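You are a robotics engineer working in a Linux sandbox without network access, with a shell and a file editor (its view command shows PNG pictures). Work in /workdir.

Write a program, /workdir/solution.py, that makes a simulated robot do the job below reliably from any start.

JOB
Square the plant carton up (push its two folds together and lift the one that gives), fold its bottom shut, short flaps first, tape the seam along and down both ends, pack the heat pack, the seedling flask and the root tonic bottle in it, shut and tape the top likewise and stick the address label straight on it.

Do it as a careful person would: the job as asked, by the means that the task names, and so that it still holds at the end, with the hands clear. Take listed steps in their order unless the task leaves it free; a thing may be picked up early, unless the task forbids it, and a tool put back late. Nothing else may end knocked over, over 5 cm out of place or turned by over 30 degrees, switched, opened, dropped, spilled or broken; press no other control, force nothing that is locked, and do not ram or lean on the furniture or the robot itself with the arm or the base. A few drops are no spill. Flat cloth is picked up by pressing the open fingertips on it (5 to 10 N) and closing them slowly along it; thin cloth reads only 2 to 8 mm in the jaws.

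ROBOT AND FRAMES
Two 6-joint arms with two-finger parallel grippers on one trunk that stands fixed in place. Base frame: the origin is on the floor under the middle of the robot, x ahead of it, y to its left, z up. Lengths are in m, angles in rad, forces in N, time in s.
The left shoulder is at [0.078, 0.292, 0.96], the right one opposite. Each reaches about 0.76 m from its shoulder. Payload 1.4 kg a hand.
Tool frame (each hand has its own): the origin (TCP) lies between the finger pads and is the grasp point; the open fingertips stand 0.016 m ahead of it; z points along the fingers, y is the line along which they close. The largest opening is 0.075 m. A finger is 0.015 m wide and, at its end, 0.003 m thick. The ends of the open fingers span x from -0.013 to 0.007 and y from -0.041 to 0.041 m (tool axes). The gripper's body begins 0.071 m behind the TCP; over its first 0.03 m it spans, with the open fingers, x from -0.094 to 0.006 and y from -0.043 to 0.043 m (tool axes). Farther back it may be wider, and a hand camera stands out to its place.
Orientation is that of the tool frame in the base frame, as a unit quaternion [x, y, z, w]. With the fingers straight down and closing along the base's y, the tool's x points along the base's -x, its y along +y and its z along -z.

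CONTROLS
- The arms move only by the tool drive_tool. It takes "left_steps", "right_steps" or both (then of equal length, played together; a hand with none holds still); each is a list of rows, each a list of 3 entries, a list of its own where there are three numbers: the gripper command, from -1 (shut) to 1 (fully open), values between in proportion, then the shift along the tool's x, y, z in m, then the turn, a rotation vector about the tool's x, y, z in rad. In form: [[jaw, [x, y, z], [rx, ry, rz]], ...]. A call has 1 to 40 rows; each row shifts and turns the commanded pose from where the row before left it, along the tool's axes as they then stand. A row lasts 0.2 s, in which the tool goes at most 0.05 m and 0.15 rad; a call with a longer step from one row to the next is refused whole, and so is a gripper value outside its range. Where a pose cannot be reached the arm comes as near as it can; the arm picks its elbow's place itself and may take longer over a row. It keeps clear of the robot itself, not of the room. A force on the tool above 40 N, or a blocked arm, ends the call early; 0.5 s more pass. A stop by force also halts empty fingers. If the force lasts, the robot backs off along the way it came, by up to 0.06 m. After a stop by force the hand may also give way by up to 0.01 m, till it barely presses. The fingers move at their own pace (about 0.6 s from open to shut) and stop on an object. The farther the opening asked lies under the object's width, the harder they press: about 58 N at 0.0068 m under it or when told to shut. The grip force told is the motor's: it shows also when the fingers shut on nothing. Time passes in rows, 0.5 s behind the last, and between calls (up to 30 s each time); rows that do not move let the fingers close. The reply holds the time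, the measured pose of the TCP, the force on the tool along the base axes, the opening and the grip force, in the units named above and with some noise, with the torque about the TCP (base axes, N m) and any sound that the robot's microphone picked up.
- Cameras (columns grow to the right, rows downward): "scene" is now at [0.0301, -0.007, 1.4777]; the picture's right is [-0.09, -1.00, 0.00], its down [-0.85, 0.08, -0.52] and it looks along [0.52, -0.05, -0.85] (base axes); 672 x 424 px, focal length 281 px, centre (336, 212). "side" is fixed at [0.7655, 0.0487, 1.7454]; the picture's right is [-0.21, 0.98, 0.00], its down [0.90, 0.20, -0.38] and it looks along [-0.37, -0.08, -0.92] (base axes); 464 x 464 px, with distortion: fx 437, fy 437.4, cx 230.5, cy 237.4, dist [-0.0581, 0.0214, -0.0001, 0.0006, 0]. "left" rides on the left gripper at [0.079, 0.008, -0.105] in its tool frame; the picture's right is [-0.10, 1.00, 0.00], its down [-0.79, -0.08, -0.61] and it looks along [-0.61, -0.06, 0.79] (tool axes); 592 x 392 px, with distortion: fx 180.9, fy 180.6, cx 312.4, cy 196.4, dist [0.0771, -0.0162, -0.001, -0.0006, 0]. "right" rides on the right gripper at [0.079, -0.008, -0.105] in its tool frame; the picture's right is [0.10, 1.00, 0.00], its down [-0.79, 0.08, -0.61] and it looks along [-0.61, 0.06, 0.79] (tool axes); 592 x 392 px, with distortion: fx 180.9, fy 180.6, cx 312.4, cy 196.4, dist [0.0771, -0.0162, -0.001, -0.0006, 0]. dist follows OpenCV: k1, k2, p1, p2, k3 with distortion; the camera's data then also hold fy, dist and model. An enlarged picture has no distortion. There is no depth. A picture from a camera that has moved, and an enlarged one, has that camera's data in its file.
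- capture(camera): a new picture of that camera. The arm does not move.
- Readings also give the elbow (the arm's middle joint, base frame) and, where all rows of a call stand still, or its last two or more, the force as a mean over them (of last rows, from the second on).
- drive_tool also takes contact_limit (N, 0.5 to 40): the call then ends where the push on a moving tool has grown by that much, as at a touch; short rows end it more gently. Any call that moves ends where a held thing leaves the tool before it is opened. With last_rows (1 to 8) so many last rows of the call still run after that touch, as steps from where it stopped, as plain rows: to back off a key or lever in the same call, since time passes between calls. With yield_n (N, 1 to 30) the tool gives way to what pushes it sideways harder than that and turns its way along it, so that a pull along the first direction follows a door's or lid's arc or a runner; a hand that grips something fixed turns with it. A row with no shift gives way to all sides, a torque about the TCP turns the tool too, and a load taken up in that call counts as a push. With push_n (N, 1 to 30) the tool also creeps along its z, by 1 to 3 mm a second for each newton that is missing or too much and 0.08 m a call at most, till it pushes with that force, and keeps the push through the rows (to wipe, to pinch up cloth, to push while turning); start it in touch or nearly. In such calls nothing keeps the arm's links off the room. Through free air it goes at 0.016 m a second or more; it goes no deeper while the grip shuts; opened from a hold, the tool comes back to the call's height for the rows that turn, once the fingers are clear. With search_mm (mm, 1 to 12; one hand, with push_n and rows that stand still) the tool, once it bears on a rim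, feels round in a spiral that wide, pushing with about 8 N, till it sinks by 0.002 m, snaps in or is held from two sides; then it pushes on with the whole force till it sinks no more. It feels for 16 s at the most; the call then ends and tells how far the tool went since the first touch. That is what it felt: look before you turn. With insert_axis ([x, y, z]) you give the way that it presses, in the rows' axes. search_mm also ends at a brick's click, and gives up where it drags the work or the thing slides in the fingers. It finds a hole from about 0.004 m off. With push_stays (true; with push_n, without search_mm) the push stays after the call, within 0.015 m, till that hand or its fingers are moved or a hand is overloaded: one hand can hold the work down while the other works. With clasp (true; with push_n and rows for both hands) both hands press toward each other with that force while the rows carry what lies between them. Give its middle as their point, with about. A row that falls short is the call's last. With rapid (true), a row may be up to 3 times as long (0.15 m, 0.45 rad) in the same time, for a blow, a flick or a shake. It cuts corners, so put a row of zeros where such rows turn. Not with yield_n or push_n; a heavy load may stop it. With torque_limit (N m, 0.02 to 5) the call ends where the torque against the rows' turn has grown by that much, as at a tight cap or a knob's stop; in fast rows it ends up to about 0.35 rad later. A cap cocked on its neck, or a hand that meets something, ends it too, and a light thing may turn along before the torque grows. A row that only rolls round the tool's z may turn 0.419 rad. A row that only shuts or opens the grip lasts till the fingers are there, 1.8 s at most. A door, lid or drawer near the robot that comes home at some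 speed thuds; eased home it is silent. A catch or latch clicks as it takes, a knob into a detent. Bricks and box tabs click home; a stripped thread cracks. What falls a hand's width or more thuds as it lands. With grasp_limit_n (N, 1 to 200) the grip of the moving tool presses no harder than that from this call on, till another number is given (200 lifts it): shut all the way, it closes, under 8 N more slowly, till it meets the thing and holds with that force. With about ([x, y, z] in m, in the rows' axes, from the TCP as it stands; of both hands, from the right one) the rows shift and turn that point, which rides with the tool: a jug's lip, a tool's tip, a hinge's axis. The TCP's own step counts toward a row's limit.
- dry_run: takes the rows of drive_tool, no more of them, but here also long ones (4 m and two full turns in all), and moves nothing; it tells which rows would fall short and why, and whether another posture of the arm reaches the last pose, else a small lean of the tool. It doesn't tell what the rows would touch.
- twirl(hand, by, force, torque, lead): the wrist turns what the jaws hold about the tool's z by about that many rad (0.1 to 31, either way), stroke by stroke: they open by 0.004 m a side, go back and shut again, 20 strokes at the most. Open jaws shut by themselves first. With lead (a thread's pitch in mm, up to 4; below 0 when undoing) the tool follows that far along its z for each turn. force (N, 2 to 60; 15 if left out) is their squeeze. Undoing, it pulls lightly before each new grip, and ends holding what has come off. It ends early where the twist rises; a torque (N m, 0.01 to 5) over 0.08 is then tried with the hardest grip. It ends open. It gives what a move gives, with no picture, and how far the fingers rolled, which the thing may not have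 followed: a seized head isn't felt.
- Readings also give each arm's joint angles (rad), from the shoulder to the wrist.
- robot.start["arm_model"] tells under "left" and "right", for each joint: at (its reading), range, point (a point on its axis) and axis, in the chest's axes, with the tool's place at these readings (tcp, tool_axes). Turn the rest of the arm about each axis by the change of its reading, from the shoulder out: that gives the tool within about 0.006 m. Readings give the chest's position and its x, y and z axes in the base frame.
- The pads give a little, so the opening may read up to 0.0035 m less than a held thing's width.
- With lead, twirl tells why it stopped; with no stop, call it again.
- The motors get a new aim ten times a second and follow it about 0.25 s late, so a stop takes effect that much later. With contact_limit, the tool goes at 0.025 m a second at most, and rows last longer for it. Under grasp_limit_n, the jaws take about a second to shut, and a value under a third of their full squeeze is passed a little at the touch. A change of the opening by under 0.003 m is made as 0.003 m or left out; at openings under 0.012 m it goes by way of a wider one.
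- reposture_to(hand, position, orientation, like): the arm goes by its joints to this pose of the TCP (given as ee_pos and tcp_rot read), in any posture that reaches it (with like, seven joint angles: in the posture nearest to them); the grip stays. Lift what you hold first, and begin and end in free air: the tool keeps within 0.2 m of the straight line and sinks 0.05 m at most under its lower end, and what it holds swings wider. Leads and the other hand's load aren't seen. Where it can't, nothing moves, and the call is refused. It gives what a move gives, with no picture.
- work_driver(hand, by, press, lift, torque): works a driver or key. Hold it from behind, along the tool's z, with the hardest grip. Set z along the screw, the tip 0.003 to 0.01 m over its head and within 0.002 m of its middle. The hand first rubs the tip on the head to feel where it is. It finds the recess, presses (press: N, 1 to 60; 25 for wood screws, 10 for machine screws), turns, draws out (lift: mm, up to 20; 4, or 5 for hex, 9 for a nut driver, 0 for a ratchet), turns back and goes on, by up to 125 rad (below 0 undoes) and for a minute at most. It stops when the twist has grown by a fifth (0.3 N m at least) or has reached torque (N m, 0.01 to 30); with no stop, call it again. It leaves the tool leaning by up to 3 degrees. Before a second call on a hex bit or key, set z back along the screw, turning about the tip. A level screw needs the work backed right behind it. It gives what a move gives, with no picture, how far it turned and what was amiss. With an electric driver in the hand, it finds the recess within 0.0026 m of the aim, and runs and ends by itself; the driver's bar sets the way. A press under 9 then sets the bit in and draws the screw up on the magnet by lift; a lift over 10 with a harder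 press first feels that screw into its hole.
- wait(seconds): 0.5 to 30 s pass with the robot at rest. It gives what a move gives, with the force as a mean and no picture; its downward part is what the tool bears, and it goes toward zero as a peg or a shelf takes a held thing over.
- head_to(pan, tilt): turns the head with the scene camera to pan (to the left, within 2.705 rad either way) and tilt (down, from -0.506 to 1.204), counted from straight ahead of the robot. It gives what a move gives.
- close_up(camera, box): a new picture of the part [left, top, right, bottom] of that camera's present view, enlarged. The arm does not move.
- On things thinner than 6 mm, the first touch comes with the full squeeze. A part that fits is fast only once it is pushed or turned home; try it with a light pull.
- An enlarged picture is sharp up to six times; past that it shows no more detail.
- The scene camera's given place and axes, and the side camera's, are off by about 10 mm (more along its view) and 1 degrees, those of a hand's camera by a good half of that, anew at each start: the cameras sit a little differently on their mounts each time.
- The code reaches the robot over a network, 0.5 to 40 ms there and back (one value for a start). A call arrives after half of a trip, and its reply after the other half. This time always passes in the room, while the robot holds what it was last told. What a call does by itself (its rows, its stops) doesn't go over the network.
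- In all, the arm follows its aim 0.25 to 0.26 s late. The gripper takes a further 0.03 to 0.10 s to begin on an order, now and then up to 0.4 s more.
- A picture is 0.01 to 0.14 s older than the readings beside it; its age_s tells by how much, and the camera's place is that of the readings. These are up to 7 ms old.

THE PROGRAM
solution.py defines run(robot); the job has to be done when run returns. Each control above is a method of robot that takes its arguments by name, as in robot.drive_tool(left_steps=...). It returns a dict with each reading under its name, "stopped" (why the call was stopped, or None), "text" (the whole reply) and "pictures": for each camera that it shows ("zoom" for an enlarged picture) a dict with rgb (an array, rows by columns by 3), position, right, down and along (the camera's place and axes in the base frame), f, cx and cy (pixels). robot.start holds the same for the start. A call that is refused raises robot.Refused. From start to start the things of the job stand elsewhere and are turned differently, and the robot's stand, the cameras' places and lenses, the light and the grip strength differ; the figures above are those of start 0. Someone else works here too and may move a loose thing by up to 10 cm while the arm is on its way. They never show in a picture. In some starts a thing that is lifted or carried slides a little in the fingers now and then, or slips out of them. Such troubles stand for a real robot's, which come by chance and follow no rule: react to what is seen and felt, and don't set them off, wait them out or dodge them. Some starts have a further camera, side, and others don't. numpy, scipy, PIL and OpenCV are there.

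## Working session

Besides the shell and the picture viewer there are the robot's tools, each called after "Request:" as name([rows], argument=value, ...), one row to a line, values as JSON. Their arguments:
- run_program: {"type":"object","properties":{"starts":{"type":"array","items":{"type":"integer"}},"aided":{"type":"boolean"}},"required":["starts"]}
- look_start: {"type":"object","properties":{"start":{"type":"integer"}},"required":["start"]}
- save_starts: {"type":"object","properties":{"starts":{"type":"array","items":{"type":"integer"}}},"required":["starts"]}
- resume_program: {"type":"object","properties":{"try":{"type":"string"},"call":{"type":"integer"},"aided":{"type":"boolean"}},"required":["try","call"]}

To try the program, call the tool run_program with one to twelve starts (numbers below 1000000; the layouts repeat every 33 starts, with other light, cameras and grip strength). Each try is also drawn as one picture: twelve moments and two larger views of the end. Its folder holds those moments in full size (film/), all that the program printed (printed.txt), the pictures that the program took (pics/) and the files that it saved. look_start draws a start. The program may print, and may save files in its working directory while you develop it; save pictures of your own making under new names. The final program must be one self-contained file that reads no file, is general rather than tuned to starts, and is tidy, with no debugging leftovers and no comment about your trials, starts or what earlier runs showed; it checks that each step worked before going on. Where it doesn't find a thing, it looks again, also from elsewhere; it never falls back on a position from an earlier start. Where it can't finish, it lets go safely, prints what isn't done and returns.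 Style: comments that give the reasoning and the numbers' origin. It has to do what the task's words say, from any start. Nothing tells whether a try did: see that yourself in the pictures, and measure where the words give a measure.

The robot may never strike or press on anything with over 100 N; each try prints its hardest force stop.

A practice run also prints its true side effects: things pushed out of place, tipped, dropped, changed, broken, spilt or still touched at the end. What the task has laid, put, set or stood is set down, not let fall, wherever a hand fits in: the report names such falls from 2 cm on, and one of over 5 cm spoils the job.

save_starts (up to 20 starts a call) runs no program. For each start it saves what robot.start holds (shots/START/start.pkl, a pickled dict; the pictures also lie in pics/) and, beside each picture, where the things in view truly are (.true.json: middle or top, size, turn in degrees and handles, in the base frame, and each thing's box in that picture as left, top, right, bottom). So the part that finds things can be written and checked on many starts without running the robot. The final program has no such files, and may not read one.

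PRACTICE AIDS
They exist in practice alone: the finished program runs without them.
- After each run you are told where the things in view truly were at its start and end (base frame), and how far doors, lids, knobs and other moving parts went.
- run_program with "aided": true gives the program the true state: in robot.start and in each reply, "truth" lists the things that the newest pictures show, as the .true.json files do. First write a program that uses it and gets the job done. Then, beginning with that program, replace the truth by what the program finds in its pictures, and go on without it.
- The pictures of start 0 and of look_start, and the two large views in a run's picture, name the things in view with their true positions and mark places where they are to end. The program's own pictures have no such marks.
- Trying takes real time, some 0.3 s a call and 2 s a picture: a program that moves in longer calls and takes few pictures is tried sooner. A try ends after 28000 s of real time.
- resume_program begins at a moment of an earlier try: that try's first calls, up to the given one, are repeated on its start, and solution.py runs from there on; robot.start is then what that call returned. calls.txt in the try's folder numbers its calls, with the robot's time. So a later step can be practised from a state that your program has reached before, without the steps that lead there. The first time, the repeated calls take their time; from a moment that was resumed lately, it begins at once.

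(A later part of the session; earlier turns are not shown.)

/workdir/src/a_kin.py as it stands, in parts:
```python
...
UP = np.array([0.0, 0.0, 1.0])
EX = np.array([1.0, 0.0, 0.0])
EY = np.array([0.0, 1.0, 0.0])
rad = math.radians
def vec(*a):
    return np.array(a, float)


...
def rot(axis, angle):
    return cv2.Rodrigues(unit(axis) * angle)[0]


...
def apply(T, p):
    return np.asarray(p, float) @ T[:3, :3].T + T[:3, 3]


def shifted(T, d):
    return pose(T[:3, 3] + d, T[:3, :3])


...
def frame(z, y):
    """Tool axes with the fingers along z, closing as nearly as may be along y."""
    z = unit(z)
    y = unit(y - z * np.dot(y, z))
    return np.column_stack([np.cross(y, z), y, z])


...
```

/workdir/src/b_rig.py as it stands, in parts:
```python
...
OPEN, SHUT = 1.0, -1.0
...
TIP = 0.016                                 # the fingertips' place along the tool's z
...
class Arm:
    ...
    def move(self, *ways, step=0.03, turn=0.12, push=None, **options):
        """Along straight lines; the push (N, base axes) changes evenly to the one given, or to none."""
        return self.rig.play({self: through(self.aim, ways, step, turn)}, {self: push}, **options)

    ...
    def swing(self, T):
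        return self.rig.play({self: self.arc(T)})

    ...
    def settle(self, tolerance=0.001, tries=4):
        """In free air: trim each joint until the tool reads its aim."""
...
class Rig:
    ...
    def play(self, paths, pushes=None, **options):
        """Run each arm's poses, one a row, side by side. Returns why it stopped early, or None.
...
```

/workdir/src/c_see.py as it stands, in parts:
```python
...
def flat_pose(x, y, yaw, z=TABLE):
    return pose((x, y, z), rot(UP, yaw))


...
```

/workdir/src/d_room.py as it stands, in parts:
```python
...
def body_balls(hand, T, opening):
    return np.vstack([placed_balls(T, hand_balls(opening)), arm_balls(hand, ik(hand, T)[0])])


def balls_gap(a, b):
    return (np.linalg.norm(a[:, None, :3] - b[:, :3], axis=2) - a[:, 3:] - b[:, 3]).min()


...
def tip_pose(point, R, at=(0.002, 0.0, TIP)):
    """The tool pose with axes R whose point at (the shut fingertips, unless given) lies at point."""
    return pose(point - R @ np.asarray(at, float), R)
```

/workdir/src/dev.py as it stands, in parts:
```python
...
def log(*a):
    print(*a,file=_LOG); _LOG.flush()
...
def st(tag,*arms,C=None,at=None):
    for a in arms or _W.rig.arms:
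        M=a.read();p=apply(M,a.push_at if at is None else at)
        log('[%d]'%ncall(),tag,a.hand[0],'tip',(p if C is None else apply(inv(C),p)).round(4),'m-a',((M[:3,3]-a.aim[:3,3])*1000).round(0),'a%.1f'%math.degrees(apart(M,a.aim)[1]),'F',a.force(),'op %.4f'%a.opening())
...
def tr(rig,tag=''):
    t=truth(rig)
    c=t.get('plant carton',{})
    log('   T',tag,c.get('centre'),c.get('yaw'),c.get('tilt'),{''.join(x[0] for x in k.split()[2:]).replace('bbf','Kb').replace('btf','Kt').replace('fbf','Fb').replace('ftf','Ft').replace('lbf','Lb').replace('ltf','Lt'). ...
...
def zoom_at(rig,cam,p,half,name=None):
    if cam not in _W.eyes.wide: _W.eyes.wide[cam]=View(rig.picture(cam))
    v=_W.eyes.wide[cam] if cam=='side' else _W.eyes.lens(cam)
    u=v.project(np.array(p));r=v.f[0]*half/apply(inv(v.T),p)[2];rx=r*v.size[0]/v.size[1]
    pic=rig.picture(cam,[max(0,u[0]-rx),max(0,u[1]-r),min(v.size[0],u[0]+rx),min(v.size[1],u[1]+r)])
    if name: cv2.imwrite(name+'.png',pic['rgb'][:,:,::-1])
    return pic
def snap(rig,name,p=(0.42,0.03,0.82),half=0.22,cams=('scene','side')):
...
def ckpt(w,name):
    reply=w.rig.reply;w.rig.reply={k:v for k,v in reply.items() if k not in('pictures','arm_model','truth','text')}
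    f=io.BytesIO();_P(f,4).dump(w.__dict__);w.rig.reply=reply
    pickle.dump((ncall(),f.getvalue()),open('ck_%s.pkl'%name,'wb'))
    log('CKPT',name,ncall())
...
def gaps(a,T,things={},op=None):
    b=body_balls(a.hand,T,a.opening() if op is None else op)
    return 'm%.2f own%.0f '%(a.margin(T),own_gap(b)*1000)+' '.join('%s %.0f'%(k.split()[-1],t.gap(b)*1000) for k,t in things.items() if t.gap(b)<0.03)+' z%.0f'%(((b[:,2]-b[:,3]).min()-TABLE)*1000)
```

```bash
cd /workdir; cat src/c_see.py src/d_room.py src/e_cal.py
```

```text
# ------------------------------------------------------------------- cameras

TABLE = 0.74            # height of the work top in the base frame


class View:
    """A picture with its camera: T holds the picture's right, down and along as columns."""

    def __init__(self, picture, T=None):
        self.rgb = picture["rgb"]
        if T is None:
            u, _, vt = np.linalg.svd(np.column_stack([picture["right"], picture["down"], picture["along"]]))
            T = pose(picture["position"], u @ vt)
        self.T = T
        self.f = vec(picture["f"], picture.get("fy", picture["f"]))
        self.c = vec(picture["cx"], picture["cy"]) - 0.5
        self.dist = np.array(picture["dist"], float) if picture.get("dist") is not None else None
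        self.size = vec(self.rgb.shape[1], self.rgb.shape[0])

    def project(self, points, T=None):
        p = apply(inv(self.T if T is None else T), points)
        n = p[..., :2] / np.maximum(p[..., 2:], 1e-3)
        if self.dist is not None:
            k1, k2, p1, p2, _ = self.dist
            x, y = n[..., 0], n[..., 1]
            r2 = np.minimum(x * x + y * y, 4.0)
            k = 1 + k1 * r2 + k2 * r2 * r2
            n = np.stack([x * k + 2 * p1 * x * y + p2 * (r2 + 2 * x * x),
                          y * k + p1 * (r2 + 2 * y * y) + 2 * p2 * x * y], -1)
        return n * self.f + self.c

    def rays(self, pixels):
        n = (np.asarray(pixels, float) - self.c) / self.f
        if self.dist is not None:
            n = cv2.undistortPoints(n.reshape(-1, 1, 2), np.eye(3), self.dist).reshape(n.shape)
        return np.concatenate([n, np.ones_like(n[..., :1])], -1) @ self.T[:3, :3].T

    def on_plane(self, pixels, z):
        d = self.rays(pixels)
        return self.T[:3, 3] + d * ((z - self.T[2, 3]) / d[..., 2:])

    def sample(self, image, points):
        """The image (this view's size) looked up at a grid of points in the base frame."""
        uv = self.project(points).astype(np.float32)
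        return cv2.remap(image, uv[..., 0], uv[..., 1], cv2.INTER_LINEAR)

    def box_round(self, points, margin=0.1):
        uv = self.project(points)
        low, high = uv.min(0), uv.max(0)
        pad = margin * (high - low).max()
        return [*np.maximum(low - pad, 0), *np.minimum(high + pad, self.size)]


def blur(image, sigma):
    return cv2.GaussianBlur(image, (0, 0), sigma)


def hsv_of(rgb):
    """Hue (degrees), saturation and value (0 to 1) once the grey of the work top is made neutral."""
    f = blur(rgb.astype(np.float32), 0.8) / 255
    top, low = f.max(2), f.min(2)
    grey = f[(top - low < 0.25 * top) & (top > 0.3) & (top < 0.9)]
    if len(grey) > 500:
        tint = np.median(grey, 0)
        f = f * (tint.mean() / tint).astype(np.float32)
    return cv2.split(cv2.cvtColor(f, cv2.COLOR_RGB2HSV))


def warmth(rgb):
    """Red less blue: high on lit card, low on the work top, the print, shadows and the robot."""
    f = rgb.astype(np.float32)
    return f[..., 0] - f[..., 2]


def along_edges(edges, spacing=0.008):
    """Sample points, tangents and inward directions of edges given as (from, to, inward)."""
    points, tangents, inward = [], [], []
    for a, b, inside in edges:
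        a, b = np.asarray(a, float), np.asarray(b, float)
        n = max(2, int(np.linalg.norm(b - a) / spacing))
        points += [a + (b - a) * (i + 0.5) / n for i in range(n)]
        tangents += [unit(b - a)] * n
        inward += [np.asarray(inside, float)] * n
    return np.array(points), np.array(tangents), np.array(inward)


def find_edges(view, image, points, tangents, inward, reach, least, usable=None):
    """For each model point, the nearest strong step of the image across its edge, rising inward.

    Returns which points found one, where (pixels), and the edge's normal in the picture.
    """
    uv = view.project(points)
    t = view.project(points + 1e-3 * tangents) - uv
    t /= np.maximum(np.linalg.norm(t, axis=1, keepdims=True), 1e-9)
    normal = np.column_stack([-t[:, 1], t[:, 0]])
    normal *= np.where(np.sum((view.project(points + 1e-3 * inward) - uv) * normal, 1) < 0, -1, 1)[:, None]
    s = np.arange(-reach - 1.5, reach + 1.51, 0.5)
    grid = (uv[:, None] + s[None, :, None] * normal[:, None]).astype(np.float32)
    profile = sum(cv2.remap(image, *np.moveaxis(grid + k * t[:, None].astype(np.float32), 2, 0), cv2.INTER_LINEAR)
                  for k in (-1, 0, 1)) / 3
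    rise = profile[:, 4:] - profile[:, :-4]
    s = s[2:-2]
    best = np.argmax((rise * (1 - 0.5 * (s / (reach + 0.5)) ** 2))[:, 1:-1], 1) + 1
    rows = np.arange(len(uv))
    a, b, c = rise[rows, best - 1], rise[rows, best], rise[rows, best + 1]
    peak = s[best] + 0.25 * np.clip((a - c) / np.minimum(a - 2 * b + c, -1e-6), -1, 1)
    found = uv + peak[:, None] * normal
    ok = (b > least) & np.all((grid[:, [0, -1]] > 1) & (grid[:, [0, -1]] < view.size - 2), (1, 2))
    if usable is not None:
        ok &= cv2.remap(usable, *np.moveaxis(grid, 2, 0), cv2.INTER_NEAREST).min(1) > 0
    return ok, found, normal


def robust_fit(residual, x, sigma, rounds=3, scale=0.7):
    """Gauss-Newton on residual(x) in pixels with Cauchy weights; sigma is each unknown's spread about 0."""
    x, sigma = np.array(x, float), np.asarray(sigma, float)
    for _ in range(rounds):
        r = residual(x)
        J = np.column_stack([(residual(x + e) - r) / 1e-5 for e in np.eye(len(x)) * 1e-5])
        for _ in range(4):
            w = 1 / (1 + (r / scale) ** 2) / scale ** 2
            step = -np.linalg.solve(J.T @ (J * w[:, None]) + np.diag(sigma ** -2), J.T @ (w * r) + x / sigma ** 2)
            x, r = x + step, r + J @ step
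    return x


def nudged(T, x):
    """T shifted by x[:3] and turned by x[3:6] in its own axes."""
    return T @ pose(x[:3], cv2.Rodrigues(np.array(x[3:6], float))[0])


def flat_pose(x, y, yaw, z=TABLE):
    return pose((x, y, z), rot(UP, yaw))


# ---------------------------------------------------------- the flat carton
# Measured on the carton: inside 0.22 x 0.15, walls 0.111 high, flaps 0.075, board 0.0035 thick.
# Flat, its frame has x toward the top flaps (the printed arrow), y to the left and z = 0 on the work top.

LENGTH, WIDTH, HEIGHT, FLAP, BOARD = 0.22, 0.15, 0.111, 0.0755, 0.0035
FLAT_HALF = ((HEIGHT + 2 * FLAP) / 2, (LENGTH + WIDTH) / 2)
FLAT_TOP = 0.0125


def flat_edges():
    """Edges of the upper layer and of the printed arrow, with the side on which the lit card lies."""
    z, h = FLAT_TOP, FLAT_HALF[0]
    edges = []
    for s in (1, -1):
        edges += [((s * h, -0.180, z), (s * h, 0.030, z), -s * EX),
                  ((s * 0.060, -0.182, z), (s * 0.128, -0.182, z), EY),
                  ((s * 0.060, 0.032, z), (s * 0.126, 0.032, z), -EY),
                  ((s * 0.060, 0.039, z - 0.0005), (s * 0.124, 0.039, z - 0.0005), EY),
                  ((s * 0.060, 0.182, 0.0075), (s * 0.124, 0.182, 0.0075), -EY),
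                  ((-0.029, s * 0.0056, z), (0.003, s * 0.0056, z), s * EY),
                  ((0.0065, s * 0.0164, z), (0.032, s * 0.001, z), s * EY)]
    edges += [((-0.05, -0.185, z), (0.05, -0.185, z), EY)]
    return along_edges(edges, 0.006)


def card_mask(view):
    h, s, v = hsv_of(view.rgb)
    return ((h > 18) & (h < 42) & (s > 0.30) & (s < 0.72) & (v > 0.22)).astype(np.float32)


def plan_grid(x0, x1, y0, y1, z, cell):
    xs, ys = np.arange(x0, x1, cell), np.arange(y0, y1, cell)
    return np.stack(np.broadcast_arrays(xs[:, None], ys[None, :], z), -1)


def find_rectangle(mask, grid, half, yaws, rim):
    """Where in a plan view a rectangle is fullest and the rim round it emptiest: (x, y, turn), fill less rim."""
    cell = grid[1, 0, 0] - grid[0, 0, 0]
    k = np.arange(-math.ceil((math.hypot(*half) + rim) / cell), math.ceil((math.hypot(*half) + rim) / cell) + 1) * cell
    best = (None, -1.0)
    for yaw in yaws:
        c, s = math.cos(yaw), math.sin(yaw)
        out = np.maximum(np.abs(c * k[:, None] + s * k) - half[0], np.abs(c * k - s * k[:, None]) - half[1])
        inside = np.clip(0.5 - out / cell, 0, 1)
        ring = np.clip(0.5 - (out - rim) / cell, 0, 1) - inside
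        score = cv2.filter2D(mask, -1, inside / inside.sum() - ring / ring.sum(), borderType=cv2.BORDER_CONSTANT)
        row, col = np.unravel_index(np.argmax(score), score.shape)
        if score[row, col] > best[1]:
            best = (vec(*grid[row, col, :2], yaw), score[row, col])
    return best


def find_flat(view):
    """The card-coloured patch of the flat carton's size, or None."""
    grid = plan_grid(0.15, 0.80, -0.45, 0.50, TABLE + FLAT_TOP, 0.003)
    place, score = find_rectangle(view.sample(card_mask(view), grid), grid, FLAT_HALF, np.radians(np.arange(-60, 61, 2)),
                                  0.03)
    return place if score > 0.7 else None


def fit_flat(view, guess):
    """x, y and turn of the flat carton from its edges."""
    points, tangents, inward = flat_edges()
    image, x = blur(warmth(view.rgb), 0.8), np.zeros(3)
    for reach in (14, 7, 3):
        C = flat_pose(*(guess + x))
        ok, found, normal = find_edges(view, image, apply(C, points), tangents @ C[:3, :3].T, inward @ C[:3, :3].T,
                                       reach, 8)
        x = robust_fit(lambda x: np.sum((view.project(apply(flat_pose(*(guess + x)), points)) - found) * normal, 1)[ok],
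                       x, (0.05, 0.05, 0.3), scale=reach / 4)
    return guess + x


# ----------------------------------------------------------------- clearance
# The gripper's outline was measured in enlarged pictures. Each finger is a wedge, straight along the
# tool's +x side, where the camera stands out on its stalk.

FINGER = ((0.016, -0.003, 0.008, 0.003), (0.005, -0.014, 0.009, 0.004), (-0.006, -0.025, 0.010, 0.006),
          (-0.023, -0.043, 0.010, 0.015), (-0.040, -0.062, 0.010, 0.025), (-0.052, -0.090, 0.010, 0.028),
          (-0.066, -0.090, 0.010, 0.030))  # z, from x, to x, thickness


def hand_balls(opening):
    """Balls (x, y, z, radius) in the tool frame that stand for the gripper."""
    balls = [(x, s * (opening / 2 + y), z, 0.0) for z, x0, x1, thick in FINGER for s in (-1, 1) for y in (0, thick)
             for x in np.linspace(x0, x1, 2 + int((x1 - x0) / 0.03))]
    balls += [(x, y, -0.077, 0.010) for x in (-0.085, -0.057, -0.028, 0.0) for y in (-0.035, -0.012, 0.012, 0.035)]
    balls += [(-0.044, 0, z, 0.031) for z in (-0.10, -0.125)] + [(-0.08, 0, -0.098, 0.014)]
    balls += [(x, 0, -0.122, 0.008) for x in (-0.005, 0.012, 0.029, 0.046, 0.063)] + [(0.087, 0, -0.117, 0.021)]
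    return np.array(balls)


def arm_balls(hand, q):
    """Balls that stand for the wrist's motors and the two links."""
    _, (_, shoulder, elbow, pitch, wrist, _), axes = chain(hand, q)
    balls = [(*wrist, 0.042), (*pitch, 0.045)] + [(*(wrist + 0.04 * axes[4]), 0.04)]
    balls += [(*(pitch + (elbow - pitch) * s), 0.045) for s in np.arange(1, 6) / 5]
    return np.array(balls + [(*(elbow + (shoulder - elbow) * s), 0.05) for s in (0.25, 0.5, 0.75)])


def placed_balls(T, balls):
    return np.column_stack([apply(T, balls[:, :3]), balls[:, 3]])


def body_balls(hand, T, opening):
    return np.vstack([placed_balls(T, hand_balls(opening)), arm_balls(hand, ik(hand, T)[0])])


def balls_gap(a, b):
    return (np.linalg.norm(a[:, None, :3] - b[:, :3], axis=2) - a[:, 3:] - b[:, 3]).min()


class Thing:
    """A box, or an upright cylinder, about the pose T."""

    def __init__(self, T, half, is_round=False):
        self.T, self.half, self.is_round = T, np.asarray(half, float), is_round

    def gap(self, balls):
        p = np.abs((balls[:, :3] - self.T[:3, 3]) @ self.T[:3, :3])
        if self.is_round:
            p = np.column_stack([np.hypot(p[:, 0], p[:, 1]) - self.half[0], p[:, 2] - self.half[2]])
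        else:
            p = p - self.half
        return (np.linalg.norm(np.maximum(p, 0), axis=1) + np.minimum(p.max(1), 0) - balls[:, 3]).min()


# The robot's own platform, head pole and arm columns, fitted to what dry_run refuses.
OWN_BODY = [Thing(pose((0.0, 0.0, 0.75)), (0.16, 0.48, 0.10)), Thing(pose((0.0, 0.0, 1.1)), (0.045, 0.045, 0.5), True)]
OWN_COLUMNS = [Thing(pose((BASE_X, s * BASE_Y, 0.9)), (0.045, 0.045, 0.13), True) for s in (1, -1)]


def own_gap(balls):
    return min(clearance(balls, OWN_BODY), clearance(balls[:-4], OWN_COLUMNS))      # the last balls are the upper arm


def clearance(balls, things):
    return min((t.gap(balls) for t in things), default=1.0)


def tip_pose(point, R, at=(0.002, 0.0, TIP)):
    """The tool pose with axes R whose point at (the shut fingertips, unless given) lies at point."""
    return pose(point - R @ np.asarray(at, float), R)


# --------------------------------------------------------------- calibration
# The hands truly lie some degrees from where the motors read them, and the cameras sit askew on their
# mounts. The flat carton is a large target of known size, so a few looks at it from each hand give every
# joint's zero offset, the cameras' mounts and the carton's place, all in one frame.

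PARK = {h: fk(h, vec(SIDE[h] * 0.9, 0.1, 1.6, 1.2, 0, 0)) for h in HANDS}      # high and out at the sides
HAND_CAMERA = vec(0.079, 0.0, -0.105)


class Eyes:
    """Pictures with their cameras' corrected places."""

    def __init__(self, rig):
        self.rig = rig
        self.fix = {"scene": np.eye(4)}     # scene: a correction in the base frame, as the head keeps still
        self.wide = {}                      # each camera's last whole view, without its picture's pixels
        self.mount = {}                     # hand: the true camera pose in the true tool frame

    def placed(self, camera, picture):
        view = View(picture)
        if camera == "scene":
            view.T = self.fix["scene"] @ view.T
        else:
            told = inv(self.rig.arm(camera).motor_pose()) @ view.T
            view.T = self.rig.arm(camera).read() @ self.fix.get(camera, np.eye(4)) @ told
        return view

    def look(self, camera="scene"):
        picture = self.rig.picture(camera)
        self.wide[camera] = View(picture)
        if camera != "scene":
            self.mount[camera] = inv(self.rig.arm(camera).motor_pose()) @ self.wide[camera].T
        return self.placed(camera, picture)

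    def lens(self, camera):
        """The camera's whole view as it now stands, to aim with; it holds no new picture."""
        view = copy.copy(self.wide[camera])
        if camera == "scene":
            view.T = self.fix["scene"] @ view.T
        else:
            view.T = self.rig.arm(camera).read() @ self.fix.get(camera, np.eye(4)) @ self.mount[camera]
        return view

    def close(self, points, camera="scene", margin=0.1):
        """An enlarged picture of these points, or None if they are out of view."""
        box = self.lens(camera).box_round(points, margin)
        if min(box[2] - box[0], box[3] - box[1]) < 12:
            return None
        return self.placed(camera, self.rig.picture(camera, box))


def corners(C, half, z0=0.0, z1=None):
    return apply(C, [(a * half[0], b * half[1], z) for a in (-1, 1) for b in (-1, 1)
                     for z in ([z0] if z1 is None else [z0, z1])])


def calibration_poses(hand, C, count):
    """Hand poses that look at the carton from well above the things, as unlike in their joints as may be."""
    rng, poses = np.random.default_rng(0), []
    for _ in range(20000):
        camera = C[:3, 3] + rng.uniform((-0.25, -0.25, 0.24), (0.05, 0.25, 0.40))
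        sight = C[:3, 3] + rng.normal(0, 0.03, 3) * (1, 1, 0) - camera
        R = frame(sight, rot(UP, rng.uniform(-2, 2)) @ EY) @ rot(EY, rng.uniform(0.1, 0.3))
        T = pose(camera - R @ HAND_CAMERA, R)
        q, margin = ik(hand, T)
        if margin > 0.12 and T[2, 3] > 0.90 and T[0, 3] > 0.25 and SIDE[hand] * T[1, 3] > -0.15 and q[2] < 2.4:
            poses.append((T, q))
            if len(poses) == 200:
                break
    chosen = [poses[0]]
    while len(chosen) < count:
        chosen.append(max(poses, key=lambda a: min(np.linalg.norm((a[1] - b[1]) * (2, 1.5, 1.5, 1, 1.5, 0.6))
                                                   for b in chosen)))
    return [T for T, _ in sorted(chosen, key=lambda a: a[1][5])]


def not_fingers(view):
    dark = cv2.morphologyEx((view.rgb.max(2) < 0.45 * np.percentile(view.rgb.max(2), 70)).astype(np.uint8),
                            cv2.MORPH_OPEN, np.ones((7, 7)))
    return 1 - cv2.dilate(dark, np.ones((9, 9)))


def sight_flat(view, C):
    """Turn the camera until the carton's patch, then its edges, fit. Returns the edge points found."""
    grid = plan_grid(-0.17, 0.17, -0.22, 0.22, 0.01, 0.012).reshape(-1, 3)
    inside = np.where(np.all(np.abs(grid[:, :2]) < FLAT_HALF, 1), 1.0, -1.0)
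    grid, free, T0 = apply(C, grid), not_fingers(view), view.T
    patch = blur((2 * card_mask(view) - 1) * free, 2)

    def score(x):
        uv = view.project(grid, nudged(T0, x)).astype(np.float32)
        return cv2.remap(patch, uv[None, :, 0], uv[None, :, 1], cv2.INTER_LINEAR)[0] @ inside

    x = np.zeros(6)
    for step in (0.04, 0.02, 0.01, 0.005):
        for _ in range(8):
            x = max([x] + [x + s * step * e for e in np.diag((0, 0, 0.2, 1, 1, 1))[2:] for s in (-1, 1)], key=score)
    points, tangents, inward = flat_edges()
    P, image = apply(C, points), blur(warmth(view.rgb), 0.6)
    for reach in (8, 5, 3, 2):
        view.T = nudged(T0, x)
        ok, found, normal = find_edges(view, image, P, tangents @ C[:3, :3].T, inward @ C[:3, :3].T, reach, 6, free)
        x = robust_fit(lambda x: np.sum((view.project(P, nudged(T0, x)) - found) * normal, 1)[ok],
                       x, [0.03] * 3 + [0.1] * 3, scale=reach / 6)
    return points[ok], found[ok], normal[ok]


def solve_offsets(sightings, guess, x):
    """x: the carton's place (3), then for each hand its joint offsets (6), camera mount error (6) and shift (3)."""
    def residuals(x):
        C, out = flat_pose(*(guess + x[:3])), []
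        for hand, q, mount, view, points, found, normal in sightings:
            own = x[3:18] if hand == "left" else x[18:]
            T = nudged(shifted(fk(hand, q + own[:6]), own[12:]) @ mount, own[6:12])
            out.append(np.sum((view.project(apply(C, points), T) - found) * normal, 1))
        return out

    # Spreads as the robot's description gives them; a picture's points err together, hence the factor 1/5.
    sigma = np.r_[0.012, 0.012, 0.012, ([0.012] * 3 + [0.04] * 3 + [0.005] * 3 + [0.008] * 3 + [0.01] * 3) * 2] / 5
    for scale in (8, 3, 1, 0.6):
        x = robust_fit(lambda x: np.concatenate(residuals(x)), x, sigma * scale / 0.6, 2, scale)
    return x, [np.median(np.abs(r)) for r in residuals(x)]


def see_flat(eyes):
    guess = find_flat(eyes.look())
    if guess is None:
        return None, None
    view = eyes.close(corners(flat_pose(*guess), FLAT_HALF), margin=0.06)
    return fit_flat(view, guess), view


def calibrate(rig, eyes):
    """Returns whether the offsets could be found."""
    guess, scene = see_flat(eyes)
    if guess is None:
        return False
    sightings, x = [], np.zeros(33)
    for hand in HANDS:
        for T in calibration_poses(hand, flat_pose(*guess), 9):
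            rig.arm(hand).swing(T)
            view = eyes.look(hand)
            seen = sight_flat(view, flat_pose(*guess))
            if len(seen[0]) > 50:
                sightings.append((hand, rig.arm(hand).joints(), eyes.mount[hand], view, *seen))
        rig.arm(hand).swing(PARK[hand])
    after, _ = see_flat(eyes)
    if after is None or np.abs(after - guess).max() > 0.003 or not sightings:
        return False                        # the carton was moved meanwhile
    x, errors = solve_offsets(sightings, guess, x)
    sightings = [s for s, e in zip(sightings, errors) if e < 1.5]
    if min(sum(s[0] == h for s in sightings) for h in HANDS) < 6:
        return False
    x, errors = solve_offsets(sightings, guess, x)
    note("calibration", np.round(errors, 1))
    for hand, own in zip(HANDS, (x[3:18], x[18:])):
        rig.arm(hand).set_offset(own[:6], own[12:])
        eyes.fix[hand] = nudged(eyes.mount[hand], own[6:12]) @ inv(eyes.mount[hand])

    # The scene camera: the edges it saw of the carton must fall where the hands found them.
    points, tangents, inward = flat_edges()
    seen, C, T0 = flat_pose(*guess), flat_pose(*(guess + x[:3])), scene.T
    ok, found, normal = find_edges(scene, blur(warmth(scene.rgb), 0.8), apply(seen, points),
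                                   tangents @ seen[:3, :3].T, inward @ seen[:3, :3].T, 5, 8)
    y = np.zeros(6)
    for scale in (20, 5, 1):
        y = robust_fit(lambda y: np.sum((scene.project(apply(C, points), nudged(T0, y)) - found) * normal, 1)[ok],
                       y, vec(0.006, 0.006, 0.01, 0.012, 0.012, 0.012) * scale / 4, 2, scale)
    note("scene", y, guess + x[:3])
    eyes.fix["scene"] = nudged(T0, y) @ inv(T0) @ eyes.fix["scene"]
    return True
```

```bash
cd /workdir; cat src/dev.py; cat mk; cat tools.py; cat mont; cat last
```

```text
import pickle, sys, time as _time
np.set_printoptions(precision=4,suppress=True,linewidth=170)
_LOG=open('log.txt','w')
_REC=[]
_N0=0
_STATE=None
def ncall(): return _N0+len(_REC)
def log(*a):
    print(*a,file=_LOG); _LOG.flush()
_call=Rig.call
def _c(self,name,**args):
    r=_call(self,name,**args)
    _REC.append(dict(n=ncall()+1,name=name,args=args,aim={a.hand:a.aim for a in self.arms},told={a.hand:a.told for a in self.arms},r={k:v for k,v in r.items() if k!='pictures'},last={k:v for k,v in self.reply.items() if k not in('pictures','arm_model','truth','text')},
        pics={c:{a:b for a,b in p.items() if a!='rgb'} for c,p in r['pictures'].items()}))
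    if r['stopped'] or 'out of reach' in r['text']:
        log('  !! call',ncall(),name,r['stopped'],[l for l in r['text'].split('\n') if 'reach' in l])
    return r
Rig.call=_c
def st(tag,*arms,C=None,at=None):
    for a in arms or _W.rig.arms:
        M=a.read();p=apply(M,a.push_at if at is None else at)
        log('[%d]'%ncall(),tag,a.hand[0],'tip',(p if C is None else apply(inv(C),p)).round(4),'m-a',((M[:3,3]-a.aim[:3,3])*1000).round(0),'a%.1f'%math.degrees(apart(M,a.aim)[1]),'F',a.force(),'op %.4f'%a.opening())
def truth(rig,keys=None):
    for r in _REC[::-1]:
        if 'truth' in r['r']: return {t['name']:t for t in r['r']['truth']}
    return {t['name']:t for t in rig.robot.start['truth']}
def tr(rig,tag=''):
    t=truth(rig)
    c=t.get('plant carton',{})
    log('   T',tag,c.get('centre'),c.get('yaw'),c.get('tilt'),{''.join(x[0] for x in k.split()[2:]).replace('bbf','Kb').replace('btf','Kt').replace('fbf','Fb').replace('ftf','Ft').replace('lbf','Lb').replace('ltf','Lt').replace('rbf','Rb').replace('rtf','Rt'):v['now'] for k,v in sorted(t.items()) if 'now' in v and 'plant carton' in k})
def dump():
    pickle.dump(_REC,open('rec.pkl','wb'))
def zoom_at(rig,cam,p,half,name=None):
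    if cam not in _W.eyes.wide: _W.eyes.wide[cam]=View(rig.picture(cam))
    v=_W.eyes.wide[cam] if cam=='side' else _W.eyes.lens(cam)
    u=v.project(np.array(p));r=v.f[0]*half/apply(inv(v.T),p)[2];rx=r*v.size[0]/v.size[1]
    pic=rig.picture(cam,[max(0,u[0]-rx),max(0,u[1]-r),min(v.size[0],u[0]+rx),min(v.size[1],u[1]+r)])
    if name: cv2.imwrite(name+'.png',pic['rgb'][:,:,::-1])
    return pic
def snap(rig,name,p=(0.42,0.03,0.82),half=0.22,cams=('scene','side')):
    ims=[]
    for cam in cams:
        try:
            if cam in HANDS: im=rig.picture(cam)['rgb']
            else: im=zoom_at(rig,cam,p,half)['rgb']
        except Exception as e:
            log('snap',cam,e); continue
        ims.append(cv2.resize(im,(im.shape[1]*424//im.shape[0],424),interpolation=cv2.INTER_AREA))
    im=np.hstack(ims)[:,:,::-1].copy()
    cv2.putText(im,name+' [%d]'%ncall(),(5,18),0,0.6,(0,255,255),2)
    cv2.imwrite('s_%03d_%s.png'%(ncall(),name),im)
def note(*a): log('[%d]'%ncall(),*a)
class W: pass
import io
class _P(pickle.Pickler):
    def persistent_id(self,o):
        if o is _W.rig.robot: return 'robot'
        if isinstance(o,type) and globals().get(o.__name__) is o and o.__name__ in _OWN: return 'c:'+o.__name__
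        if isinstance(o,np.ndarray) and o.ndim==3 and o.dtype==np.uint8: return 'img'
def _load(b,robot):
    class U(pickle.Unpickler):
        def persistent_load(self,k): return robot if k=='robot' else None if k=='img' else globals()[k[2:]]
    return U(io.BytesIO(b)).load()
def ckpt(w,name):
    reply=w.rig.reply;w.rig.reply={k:v for k,v in reply.items() if k not in('pictures','arm_model','truth','text')}
    f=io.BytesIO();_P(f,4).dump(w.__dict__);w.rig.reply=reply
    pickle.dump((ncall(),f.getvalue()),open('ck_%s.pkl'%name,'wb'))
    log('CKPT',name,ncall())
_OWN=('Carton','Gun','Thing','Room','Rig','Arm','Eyes','View','Job')
def run(robot):
    global _N0
    w=Job.__new__(Job) if 'Job' in globals() else W()
    if _STATE:
        _N0,b=pickle.loads(_STATE);w.__dict__.update(_load(b,robot))
        if 'left_ee_pos' in robot.start: w.rig.reply=robot.start
    elif 'Job' in globals(): w.__init__(robot)
    else:
        w.rig=Rig(robot); w.eyes=Eyes(w.rig)
    global _W; _W=w
    try: main(w)
    except Exception:
        import traceback; log(traceback.format_exc()); print('EXC',traceback.format_exc()[-200:])
    finally: dump()
def true_things(rig):
    t=truth(rig);out={}
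    for k in ('heat pack','seedling flask','root tonic bottle','label feeder','address label','green tape gun'):
        if k in t: out[k]=Thing(flat_pose(*t[k]['centre'][:2],rad(t[k]['yaw']),t[k]['centre'][2]),np.array(t[k]['size'])/2,k[0] in 'sr')
    return out
def gaps(a,T,things={},op=None):
    b=body_balls(a.hand,T,a.opening() if op is None else op)
    return 'm%.2f own%.0f '%(a.margin(T),own_gap(b)*1000)+' '.join('%s %.0f'%(k.split()[-1],t.gap(b)*1000) for k,t in things.items() if t.gap(b)<0.03)+' z%.0f'%(((b[:,2]-b[:,3]).min()-TABLE)*1000)
#!/usr/bin/env python3
# usage: mk exp/file.py [RUN ckpt]  -> dev solution.py (optionally with the state of a checkpoint)
import sys,glob,pickle,os
os.chdir('/workdir')
s=''.join(open(f).read() for f in sorted(glob.glob('src/[a-y]_*.py')))+open('src/dev.py').read()
if len(sys.argv)>2:
    d=glob.glob('runs/%03d_*'%int(sys.argv[2]))[0];b=open(d+'/ck_%s.pkl'%sys.argv[3],'rb').read()
    s+='_STATE=%r\n'%b; print('resume try',d,'call',pickle.loads(b)[0])
s+=open(sys.argv[1]).read()
compile(s,'solution.py','exec');open('solution.py','w').write(s)
import json,glob,pickle,os,sys
for f in sorted(glob.glob('/workdir/src/[a-d]_*.py'))+sorted(glob.glob('/workdir/src/[e-y]_*.py')): exec(compile(open(f).read(),f,'exec'))
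np.set_printoptions(precision=4,suppress=True,linewidth=170)
def lastrun(k=1): return sorted(glob.glob('/workdir/runs/*'),key=lambda s:int(s.split('/')[-1].split('_')[0]))[-k]
def rundir(n): return glob.glob('/workdir/runs/%03d_*'%n)[0]
def loadpic(f):
    d=json.load(open(f[:-4]+'.json')); d['rgb']=cv2.imread(f)[:,:,::-1].copy(); return d
def save(im,f='/tmp/a.png'): cv2.imwrite(f,im[:,:,::-1] if im.ndim==3 else im)
def ortho(v,x0,x1,y0,y1,z,res=0.0005,grid=0.05):
    xs=np.arange(x1,x0,-res);ys=np.arange(y1,y0,-res)
    P=np.stack(np.broadcast_arrays(xs[:,None],ys[None,:],z),-1)
    im=v.sample(v.rgb,P)
    if grid:
        for x in np.arange(math.ceil(x0/grid)*grid,x1,grid):
            r=int(round((x1-x)/res));cv2.line(im,(0,r),(im.shape[1],r),(0,255,255),1) if 0 else im.__setitem__((slice(r,r+1),slice(None,None,6)),(0,255,255));cv2.putText(im,'%.2f'%x,(0,r-2),0,0.4,(255,255,0),1)
        for y in np.arange(math.ceil(y0/grid)*grid,y1,grid):
            c=int(round((y1-y)/res));im[::6,c:c+1]=(0,255,255);cv2.putText(im,'%.2f'%y,(c+2,12),0,0.4,(255,255,0),1)
    return im
def note(*a): print(*a)
def rundir(n,start=None): return glob.glob('/workdir/runs/%03d_start%s'%(n,'*' if start is None else start))[0]
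def recpics(R):
    """records of a run with their pictures attached"""
    rec=pickle.load(open(R+'/rec.pkl','rb'));fs=sorted((f for f in glob.glob(R+'/pics/*.png') if not os.path.basename(f).startswith('000')),key=lambda f:int(os.path.basename(f).split('_')[0]))
    rs=[r for r in rec if r['pics']];fs=fs[len(fs)-len(rs):]
    for r,f in zip(rs,fs): r['file']=f
    return rs
def mpose(r,h): return pose(r['last'][h+'_ee_pos'],Rotation.from_quat(r['last'][h+'_tcp_rot']).as_matrix())
def truth0(start):
    th={}
    for f in glob.glob(f'/workdir/shots/{start}/pics/*.true.json'):
        for t in json.load(open(f))['things']: th[t['name']]=t
    return th
def true_flat(start):
    t=truth0(start)['plant carton inside'];yaw=rad(t['yaw']+90)
    return vec(*apply(flat_pose(*t['top'][:2],yaw),(0.0495,-0.075,0))[:2],yaw)

class _W: pass
def loadck(n,name,start=None):
    import io
    N0,b=pickle.load(open(rundir(n,start)+'/ck_%s.pkl'%name,'rb'));w=Job.__new__(Job) if 'Job' in globals() else _W()
    class U(pickle.Unpickler):
        def persistent_load(self,k): return None if k in('robot','img') else globals()[k[2:]]
    w.__dict__.update(U(io.BytesIO(b)).load());return w
def recview(w,r):
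    """calibrated View of a recorded picture"""
    w.rig.reply=r['last'];return w.eyes.placed(r['args']['camera'],loadpic(r['file']))
def planeview(v,M,a0,a1,b0,b1,z,res=0.00025,grid=0.01,lab=2):
    a=np.arange(a0,a1,res);b=np.arange(b0,b1,res)
    P=np.stack(np.broadcast_arrays(a[None,:],b[:,None],z),-1)
    im=v.sample(v.rgb,apply(M,P));k=int(round(grid/res))
    for i in range(0,len(a),k):
        im[::4,i]=(0,255,255)
        if i%(k*lab)==0: cv2.putText(im,'%d'%round(a[i]*1000),(i,10),0,0.35,(255,255,0))
    for i in range(0,len(b),k):
        im[i,::4]=(0,255,255)
        if i%(k*lab)==0: cv2.putText(im,'%d'%round(b[i]*1000),(0,i),0,0.35,(255,255,0))
    return im
#!/usr/bin/env python3
import sys,cv2,os,numpy as np
n,W=int(sys.argv[1]),int(sys.argv[2]);ims=[]
for f in sys.argv[3:]:
    im=cv2.imread(f);im=cv2.resize(im,(W,im.shape[0]*W//im.shape[1]),interpolation=cv2.INTER_AREA)
    if not os.path.basename(f).startswith('s_'): cv2.putText(im,os.path.basename(f)[:-4],(3,14),0,0.5,(0,255,255),1)
    ims.append(im)
rows=[]
for i in range(0,len(ims),n):
    r=ims[i:i+n];H=max(a.shape[0] for a in r);row=np.zeros((H,W*min(n,len(ims)),3),np.uint8)
    for k,a in enumerate(r): row[:a.shape[0],k*W:(k+1)*W]=a
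    rows.append(row)
cv2.imwrite('/tmp/a.png',np.vstack(rows))
#!/bin/bash
ls -d /workdir/runs/* | sort -t/ -k4 -n | tail -${1:-1}
```

```bash
cd /workdir; cat exp/e14.py; cat runs/019_start17/log.txt; ls runs/019_start17 runs/019_start17/film; cat shots/17/pics/000_scene.true.json | python3 -c "
import json,sys
d=json.load(sys.stdin)
for t in d['things']: print(t)
print([k for k in d if k!='things'])"
```

```text
def main(w):
    rig,eyes=w.rig,w.eyes
    C=flat_pose(*w.flat);Y=C[:3,1];X=C[:3,0];L,R=rig.arms
    L.jaw=R.jaw=OPEN
    RL=C[:3,:3]@rot(UP,0.17)@rot(EY,-rad(45))@frame(-UP,EY); RR=C[:3,:3]@rot(EX,0.33)@rot(EY,-0.2)@frame(-UP,EY)
    R.push_at=padR=vec(0.002,-0.0375,TIP);L.push_at=tip=vec(0.007,-0.039,TIP)
    TL=tip_pose(apply(C,(-0.124,0.0355,0.018)),RL,tip); TR=tip_pose(apply(C,(-0.045,-0.193,0.001)),RR,padR)
    log(gaps(L,TL,op=0.075),'|',gaps(R,TR,op=0.075))
    L.swing(shifted(TL,(0,0,0.05)))
    L.move(TL,step=0.015);L.settle(0.0007);st('above',L,C=C)
    L.move(shifted(TL,-0.0145*UP),step=0.004);st('in',L,C=C)
    L.move(L.aim,push=-5*UP);st('press',L,C=C)
    zoom_at(rig,'left',apply(TL,tip),0.03,'z1')
    ckpt(w,'slot')
    R.swing(shifted(TR,(0,0,0.08)))
    R.move(shifted(TR,0.01*UP),step=0.02);R.settle();R.move(TR,step=0.005); st('down',R,C=C)
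    R1=tip_pose(apply(C,(-0.045,-0.182,0.001)),RR,padR)
    def arcp(th): return shifted(R1,0.15*(1-math.cos(th))*Y+(0.15*math.sin(th))*UP)
    H=4*Y-1.3*X
    R.move(arcp(0),step=0.003);R.move(R.aim,push=H);st('touch',C=C)
    for a,b in ((0,4),(4,8),(8,14),(14,20)):
        rig.play({R:[arcp(rad(t)) for t in np.arange(a+1,b+1,1)]},{R:H+1.5*UP}); st('arc%d'%b,C=C); snap(rig,'arc%d'%b,cams=('scene','left')); tr(rig)
    ckpt(w,'sq')
    R.move_by(vec(0,-0.03,0.0),step=0.01); snap(rig,'rel',cams=('scene','left')); tr(rig)
    L.move_by(-0.03*X,step=0.01);snap(rig,'rel1',cams=('scene','left')); tr(rig)
    rig.call('wait',seconds=10); snap(rig,'rel2',cams=('scene','left')); tr(rig)
m0.83 own16  z17 | m1.13 own111  z-1
[51] above l tip [-0.1233  0.0337  0.0197] m-a [ 1. -2.  1.] a0.6 F [-1.9  5.5  2.6] op 0.0751
[52] in l tip [-0.1226  0.0336  0.0075] m-a [ 1. -2.  4.] a0.8 F [-0.8  0.2  4.4] op 0.0751
[53] press l tip [-0.124   0.0371  0.0026] m-a [-0.  2. -1.] a0.3 F [-1.  -0.6  6.8] op 0.0748
CKPT slot 54
[61] down r tip [-0.0473 -0.1928  0.0004] m-a [-2.  0. -1.] a0.2 F [-0.6 -0.6  4.2] op 0.0751
[63] touch l tip [-0.1242  0.037   0.0024] m-a [-0.  1. -1.] a0.3 F [-0.2 -0.2  6.6] op 0.0748
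[63] touch r tip [-0.0466 -0.1825  0.0013] m-a [-1. -0.  0.] a1.4 F [-0.7 -5.6  4.2] op 0.0751
[64] arc4 l tip [-0.1227  0.0386  0.0029] m-a [ 1.  3. -0.] a0.8 F [-0.5  0.3  7.5] op 0.0748
[64] arc4 r tip [-0.0489 -0.1811  0.0047] m-a [-3.  0. -7.] a1.3 F [ 1.2 -3.7 -6.2] op 0.0751
   T  [0.466, 0.051, 0.743] -86.0 0 {'Kb': 1.3, 'Kt': 0.0, 'bw': 178.0, 'Fb': 0.1, 'Ft': 0.0, 'Lb': 0.2, 'Lt': 0.0, 'lw': 2.0, 'Rb': -0.9}
[67] arc8 l tip [-0.1217  0.0384  0.0036] m-a [2. 3. 0.] a1.1 F [-0.9  0.2  8.5] op 0.0748
[67] arc8 r tip [-0.051  -0.1811  0.013 ] m-a [-5. -1. -9.] a1.6 F [ 0.8 -4.1 -6.5] op 0.0751
   T  [0.465, 0.051, 0.755] -87.0 6 {'Kb': 1.5, 'Kt': 0.0, 'bw': 178.0, 'Fb': 0.2, 'Ft': 0.0, 'Lb': 0.2, 'Lt': 0.0, 'lw': 2.0, 'Rb': -1.0}
[70] arc14 l tip [-0.1228  0.0393  0.0025] m-a [ 1.  4. -1.] a1.1 F [-0.2  0.6  7. ] op 0.0748
[70] arc14 r tip [-0.0528 -0.1628  0.0372] m-a [-8. 13.  1.] a2.7 F [ 5.3 -0.4 -3.5] op 0.0751
   T  [0.468, 0.056, 0.752] -85.0 5 {'Kb': 0.4, 'Kt': 0.0, 'bw': 178.0, 'Fb': 0.4, 'Ft': 1.7, 'Lb': 0.0, 'Lt': -1.2, 'lw': 2.0, 'Rb': 0.0}
[73] arc20 l tip [-0.1228  0.0394  0.0024] m-a [ 1.  4. -1.] a1.1 F [0.1 0.  6.5] op 0.0751
[73] arc20 r tip [-0.0538 -0.1575  0.0513] m-a [-9. 14.  0.] a2.9 F [-1.8 -0.2 -2.4] op 0.0751
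   T  [0.468, 0.056, 0.752] -85.0 5 {'Kb': 0.4, 'Kt': 0.0, 'bw': 178.0, 'Fb': 0.4, 'Ft': 1.7, 'Lb': 0.0, 'Lt': -1.2, 'lw': 2.0, 'Rb': 0.0}
CKPT sq 75
   T  [0.468, 0.056, 0.752] -85.0 5 {'Kb': 0.4, 'Kt': 0.0, 'bw': 178.0, 'Fb': 0.4, 'Ft': 1.7, 'Lb': 0.0, 'Lt': -1.2, 'lw': 2.0, 'Rb': 0.0}
  !! call 79 drive_tool None ["left hand out of reach, approached as far as the arm can: row 1 (row 1: the arm would meet the robot's body; short by 0.005 m and 0.017 rad)"]
   T  [0.468, 0.056, 0.752] -85.0 5 {'Kb': 0.4, 'Kt': 0.0, 'bw': 178.0, 'Fb': 0.4, 'Ft': 1.7, 'Lb': 0.0, 'Lt': -1.2, 'lw': 2.0, 'Rb': 0.0}
   T  [0.468, 0.056, 0.752] -85.0 5 {'Kb': 0.4, 'Kt': 0.0, 'bw': 178.0, 'Fb': 0.4, 'Ft': 1.7, 'Lb': 0.0, 'Lt': -1.2, 'lw': 2.0, 'Rb': 0.0}
runs/019_start17:
calls.txt
ck_slot.pkl
ck_sq.pkl
film
film.png
log.txt
pics
printed.txt
rec.pkl
s_066_arc4.png
s_069_arc8.png
s_072_arc14.png
s_075_arc20.png
s_078_rel.png
s_081_rel1.png
s_084_rel2.png
solution.py
z1.png

runs/019_start17/film:
00_69s.png
01_75s.png
02_75s.png
03_80s.png
04_85s.png
05_85s.png
06_91s.png
07_91s.png
08_96s.png
09_110s.png
10_110s.png
11_111s.png
{'name': 'plant carton', 'centre': [0.467, 0.049, 0.742], 'size': [0.22, 0.111, 0.004], 'yaw': -86.0, 'tilt': 0, 'foot_top_z': [0.74, 0.743]}
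{'name': 'heat pack', 'centre': [0.593, 0.217, 0.751], 'size': [0.09, 0.05, 0.022], 'yaw': 60.0, 'tilt': 0, 'foot_top_z': [0.74, 0.762], 'box': [207, 156, 246, 183]}
{'name': 'plant carton inside', 'top': [0.418, 0.046, 0.818], 'size': [0.208, 0.138], 'yaw': -86.0}
{'name': 'seedling flask', 'centre': [0.442, 0.234, 0.779], 'size': [0.053, 0.053, 0.079], 'yaw': 173.0, 'tilt': 0, 'foot_top_z': [0.74, 0.819], 'box': [199, 195, 230, 227]}
{'name': 'root tonic bottle', 'centre': [0.711, 0.214, 0.781], 'size': [0.038, 0.038, 0.082], 'yaw': 143.0, 'tilt': 0, 'foot_top_z': [0.74, 0.822], 'box': [216, 118, 235, 144]}
{'name': 'address label', 'centre': [0.585, -0.263, 0.815], 'size': [0.076, 0.114, 0.0], 'yaw': -128.0, 'tilt': 0, 'foot_top_z': [0.814, 0.816], 'box': [375, 142, 403, 156]}
{'name': 'plant carton back bottom flap', 'centre': [0.383, -0.106, 0.751], 'handles': [[0.356, -0.143, 0.751]], 'moves': 'turns', 'axis': [0.06, -1.0, 0.0], 'pivot': [0.421, -0.104, 0.751], 'now': 0.0, 'shut_open': [90.0, 0.0], 'box': [311, 199, 396, 240]}
{'name': 'plant carton front bottom flap', 'centre': [0.374, 0.044, 0.742], 'handles': [[0.342, 0.077, 0.742]], 'moves': 'turns', 'axis': [-0.06, 1.0, 0.0], 'pivot': [0.412, 0.046, 0.742], 'now': 0.0, 'shut_open': [90.0, 0.0], 'box': [255, 221, 339, 254]}
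{'name': 'plant carton left bottom flap', 'centre': [0.375, 0.079, 0.748], 'handles': [[0.347, 0.053, 0.749]], 'moves': 'turns', 'axis': [0.06, -1.0, 0.03], 'pivot': [0.414, 0.081, 0.748], 'now': 0.0, 'shut_open': [90.0, 0.0], 'box': [252, 214, 312, 252]}
{'name': 'plant carton back wall', 'centre': [0.477, -0.1, 0.751], 'moves': 'turns', 'axis': [-1.0, -0.06, 0.0], 'pivot': [0.484, -0.21, 0.749], 'now': 178.0, 'shut_open': [90.0, 0.0], 'box': [309, 165, 388, 213]}
{'name': 'plant carton left wall', 'centre': [0.465, 0.085, 0.748], 'moves': 'turns', 'axis': [-1.0, -0.06, 0.0], 'pivot': [0.47, 0.01, 0.749], 'now': 2.0, 'shut_open': [90.0, 0.0], 'box': [247, 182, 299, 225]}
{'name': 'plant carton back top flap', 'centre': [0.57, -0.094, 0.751], 'handles': [[0.6, -0.092, 0.751]], 'moves': 'turns', 'axis': [-0.06, 1.0, 0.0], 'pivot': [0.532, -0.097, 0.751], 'now': 0.0, 'shut_open': [90.0, 0.0], 'box': [354, 145, 375, 166]}
{'name': 'plant carton front top flap', 'centre': [0.561, 0.055, 0.742], 'handles': [[0.591, 0.057, 0.742]], 'moves': 'turns', 'axis': [0.06, -1.0, 0.0], 'pivot': [0.523, 0.053, 0.742], 'now': 0.0, 'shut_open': [90.0, 0.0]}
{'name': 'plant carton left top flap', 'centre': [0.555, 0.09, 0.748], 'handles': [[0.585, 0.092, 0.748]], 'moves': 'turns', 'axis': [-0.06, 1.0, -0.03], 'pivot': [0.517, 0.088, 0.748], 'now': 0.0, 'shut_open': [90.0, 0.0], 'box': [246, 160, 295, 191]}
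{'name': 'green tape gun', 'centre': [0.517, 0.37, 0.769], 'size': [0.307, 0.125, 0.058], 'yaw': 1.0, 'tilt': 0, 'foot_top_z': [0.74, 0.798], 'handles': [[0.424, 0.351, 0.769]], 'box': [136, 142, 195, 251]}
['time_s']
```

View /workdir/start0/pics/000_scene.png

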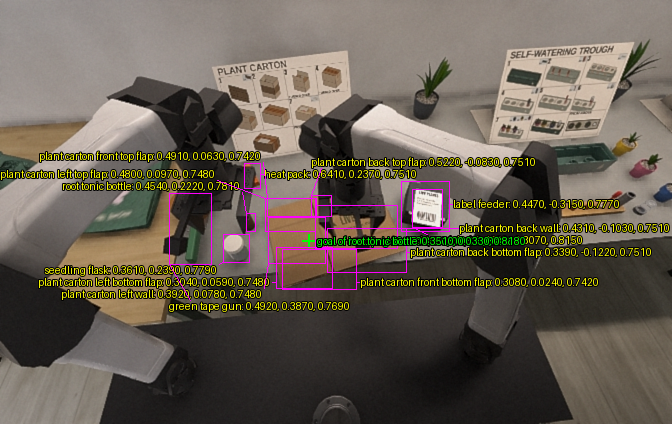

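View /workdir/start0/pics/000_side.png

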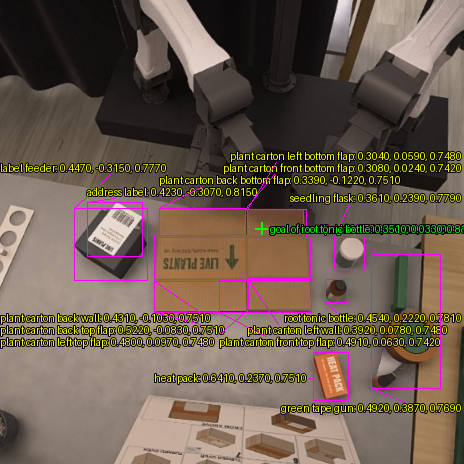

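```bash
cd /workdir; cat > exp/e15.py <<'E'
def main(w):
    rig,eyes=w.rig,w.eyes
    C=flat_pose(*w.flat);Y=C[:3,1];X=C[:3,0];L,R=rig.arms
    L.jaw=R.jaw=SHUT
    p=rad(40)
    RL=C[:3,:3]@rot(UP,-0.1)@rot(EY,p)@frame(EX,UP)
    RR=C[:3,:3]@rot(EX,0.4)@frame(-UP,EY)
    lead=vec(0.002,0.003,TIP); L.push_at=lead; R.push_at=tip=vec(0.002,0,TIP)
    def TL(x,z,y=0.015): return tip_pose(apply(C,(x,y,z)),RL,lead)
    TR=tip_pose(apply(C,(0.0,-0.10,0.0125)),RR,tip)
    log(gaps(L,TL(-0.14,0.005),op=0),'|',gaps(R,TR,op=0), balls_gap(body_balls('left',TL(-0.1,0.04),0),body_balls('right',TR,0)))
    R.swing(shifted(TR,(0,0,0.05)));R.move(TR,step=0.02);R.move(TR,push=-14*UP);st('hold',R,C=C)
    L.swing(TL(-0.137,0.06))
    L.move(TL(-0.137,0.012),step=0.015);L.settle(0.0007);st('above',L,C=C)
    L.move(TL(-0.137,0.0055),step=0.003);L.settle(0.0007);st('down',L,C=C)
    zoom_at(rig,'left',apply(C,(-0.131,0.015,0.006)),0.025,'z1')
    ckpt(w,'edge')
    L.move(TL(-0.130,0.006),step=0.002,push=3*X);st('in',L,C=C)
    zoom_at(rig,'left',apply(C,(-0.131,0.015,0.006)),0.025,'z2')
    def arcp(a,r=0.0725): return TL(-0.0555-r*math.cos(a)+0.002*math.sin(a),0.0087+r*math.sin(a)-0.002*math.cos(a))
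    for a,b in ((0,10),(10,25),(25,45)):
        rig.play({L:[arcp(rad(t)) for t in np.arange(a+2.5,b+1,2.5)]},{L:3*X+1*UP}); st('arc%d'%b,L,C=C); snap(rig,'arc%d'%b,cams=('scene','left')); tr(rig)
    L.move(TL(-0.092,0.03),TL(-0.092,0.0085),step=0.008);st('deep',L,C=C)
    L.push_at=vec(0.002,-0.003,TIP)
    L.move(L.aim,push=-10*UP);st('press',L,C=C);snap(rig,'press',cams=('scene','left')); tr(rig)
    ckpt(w,'held')
E
./mk exp/e15.py 17 cal
```

```text
resume try runs/017_start17 call 45
```

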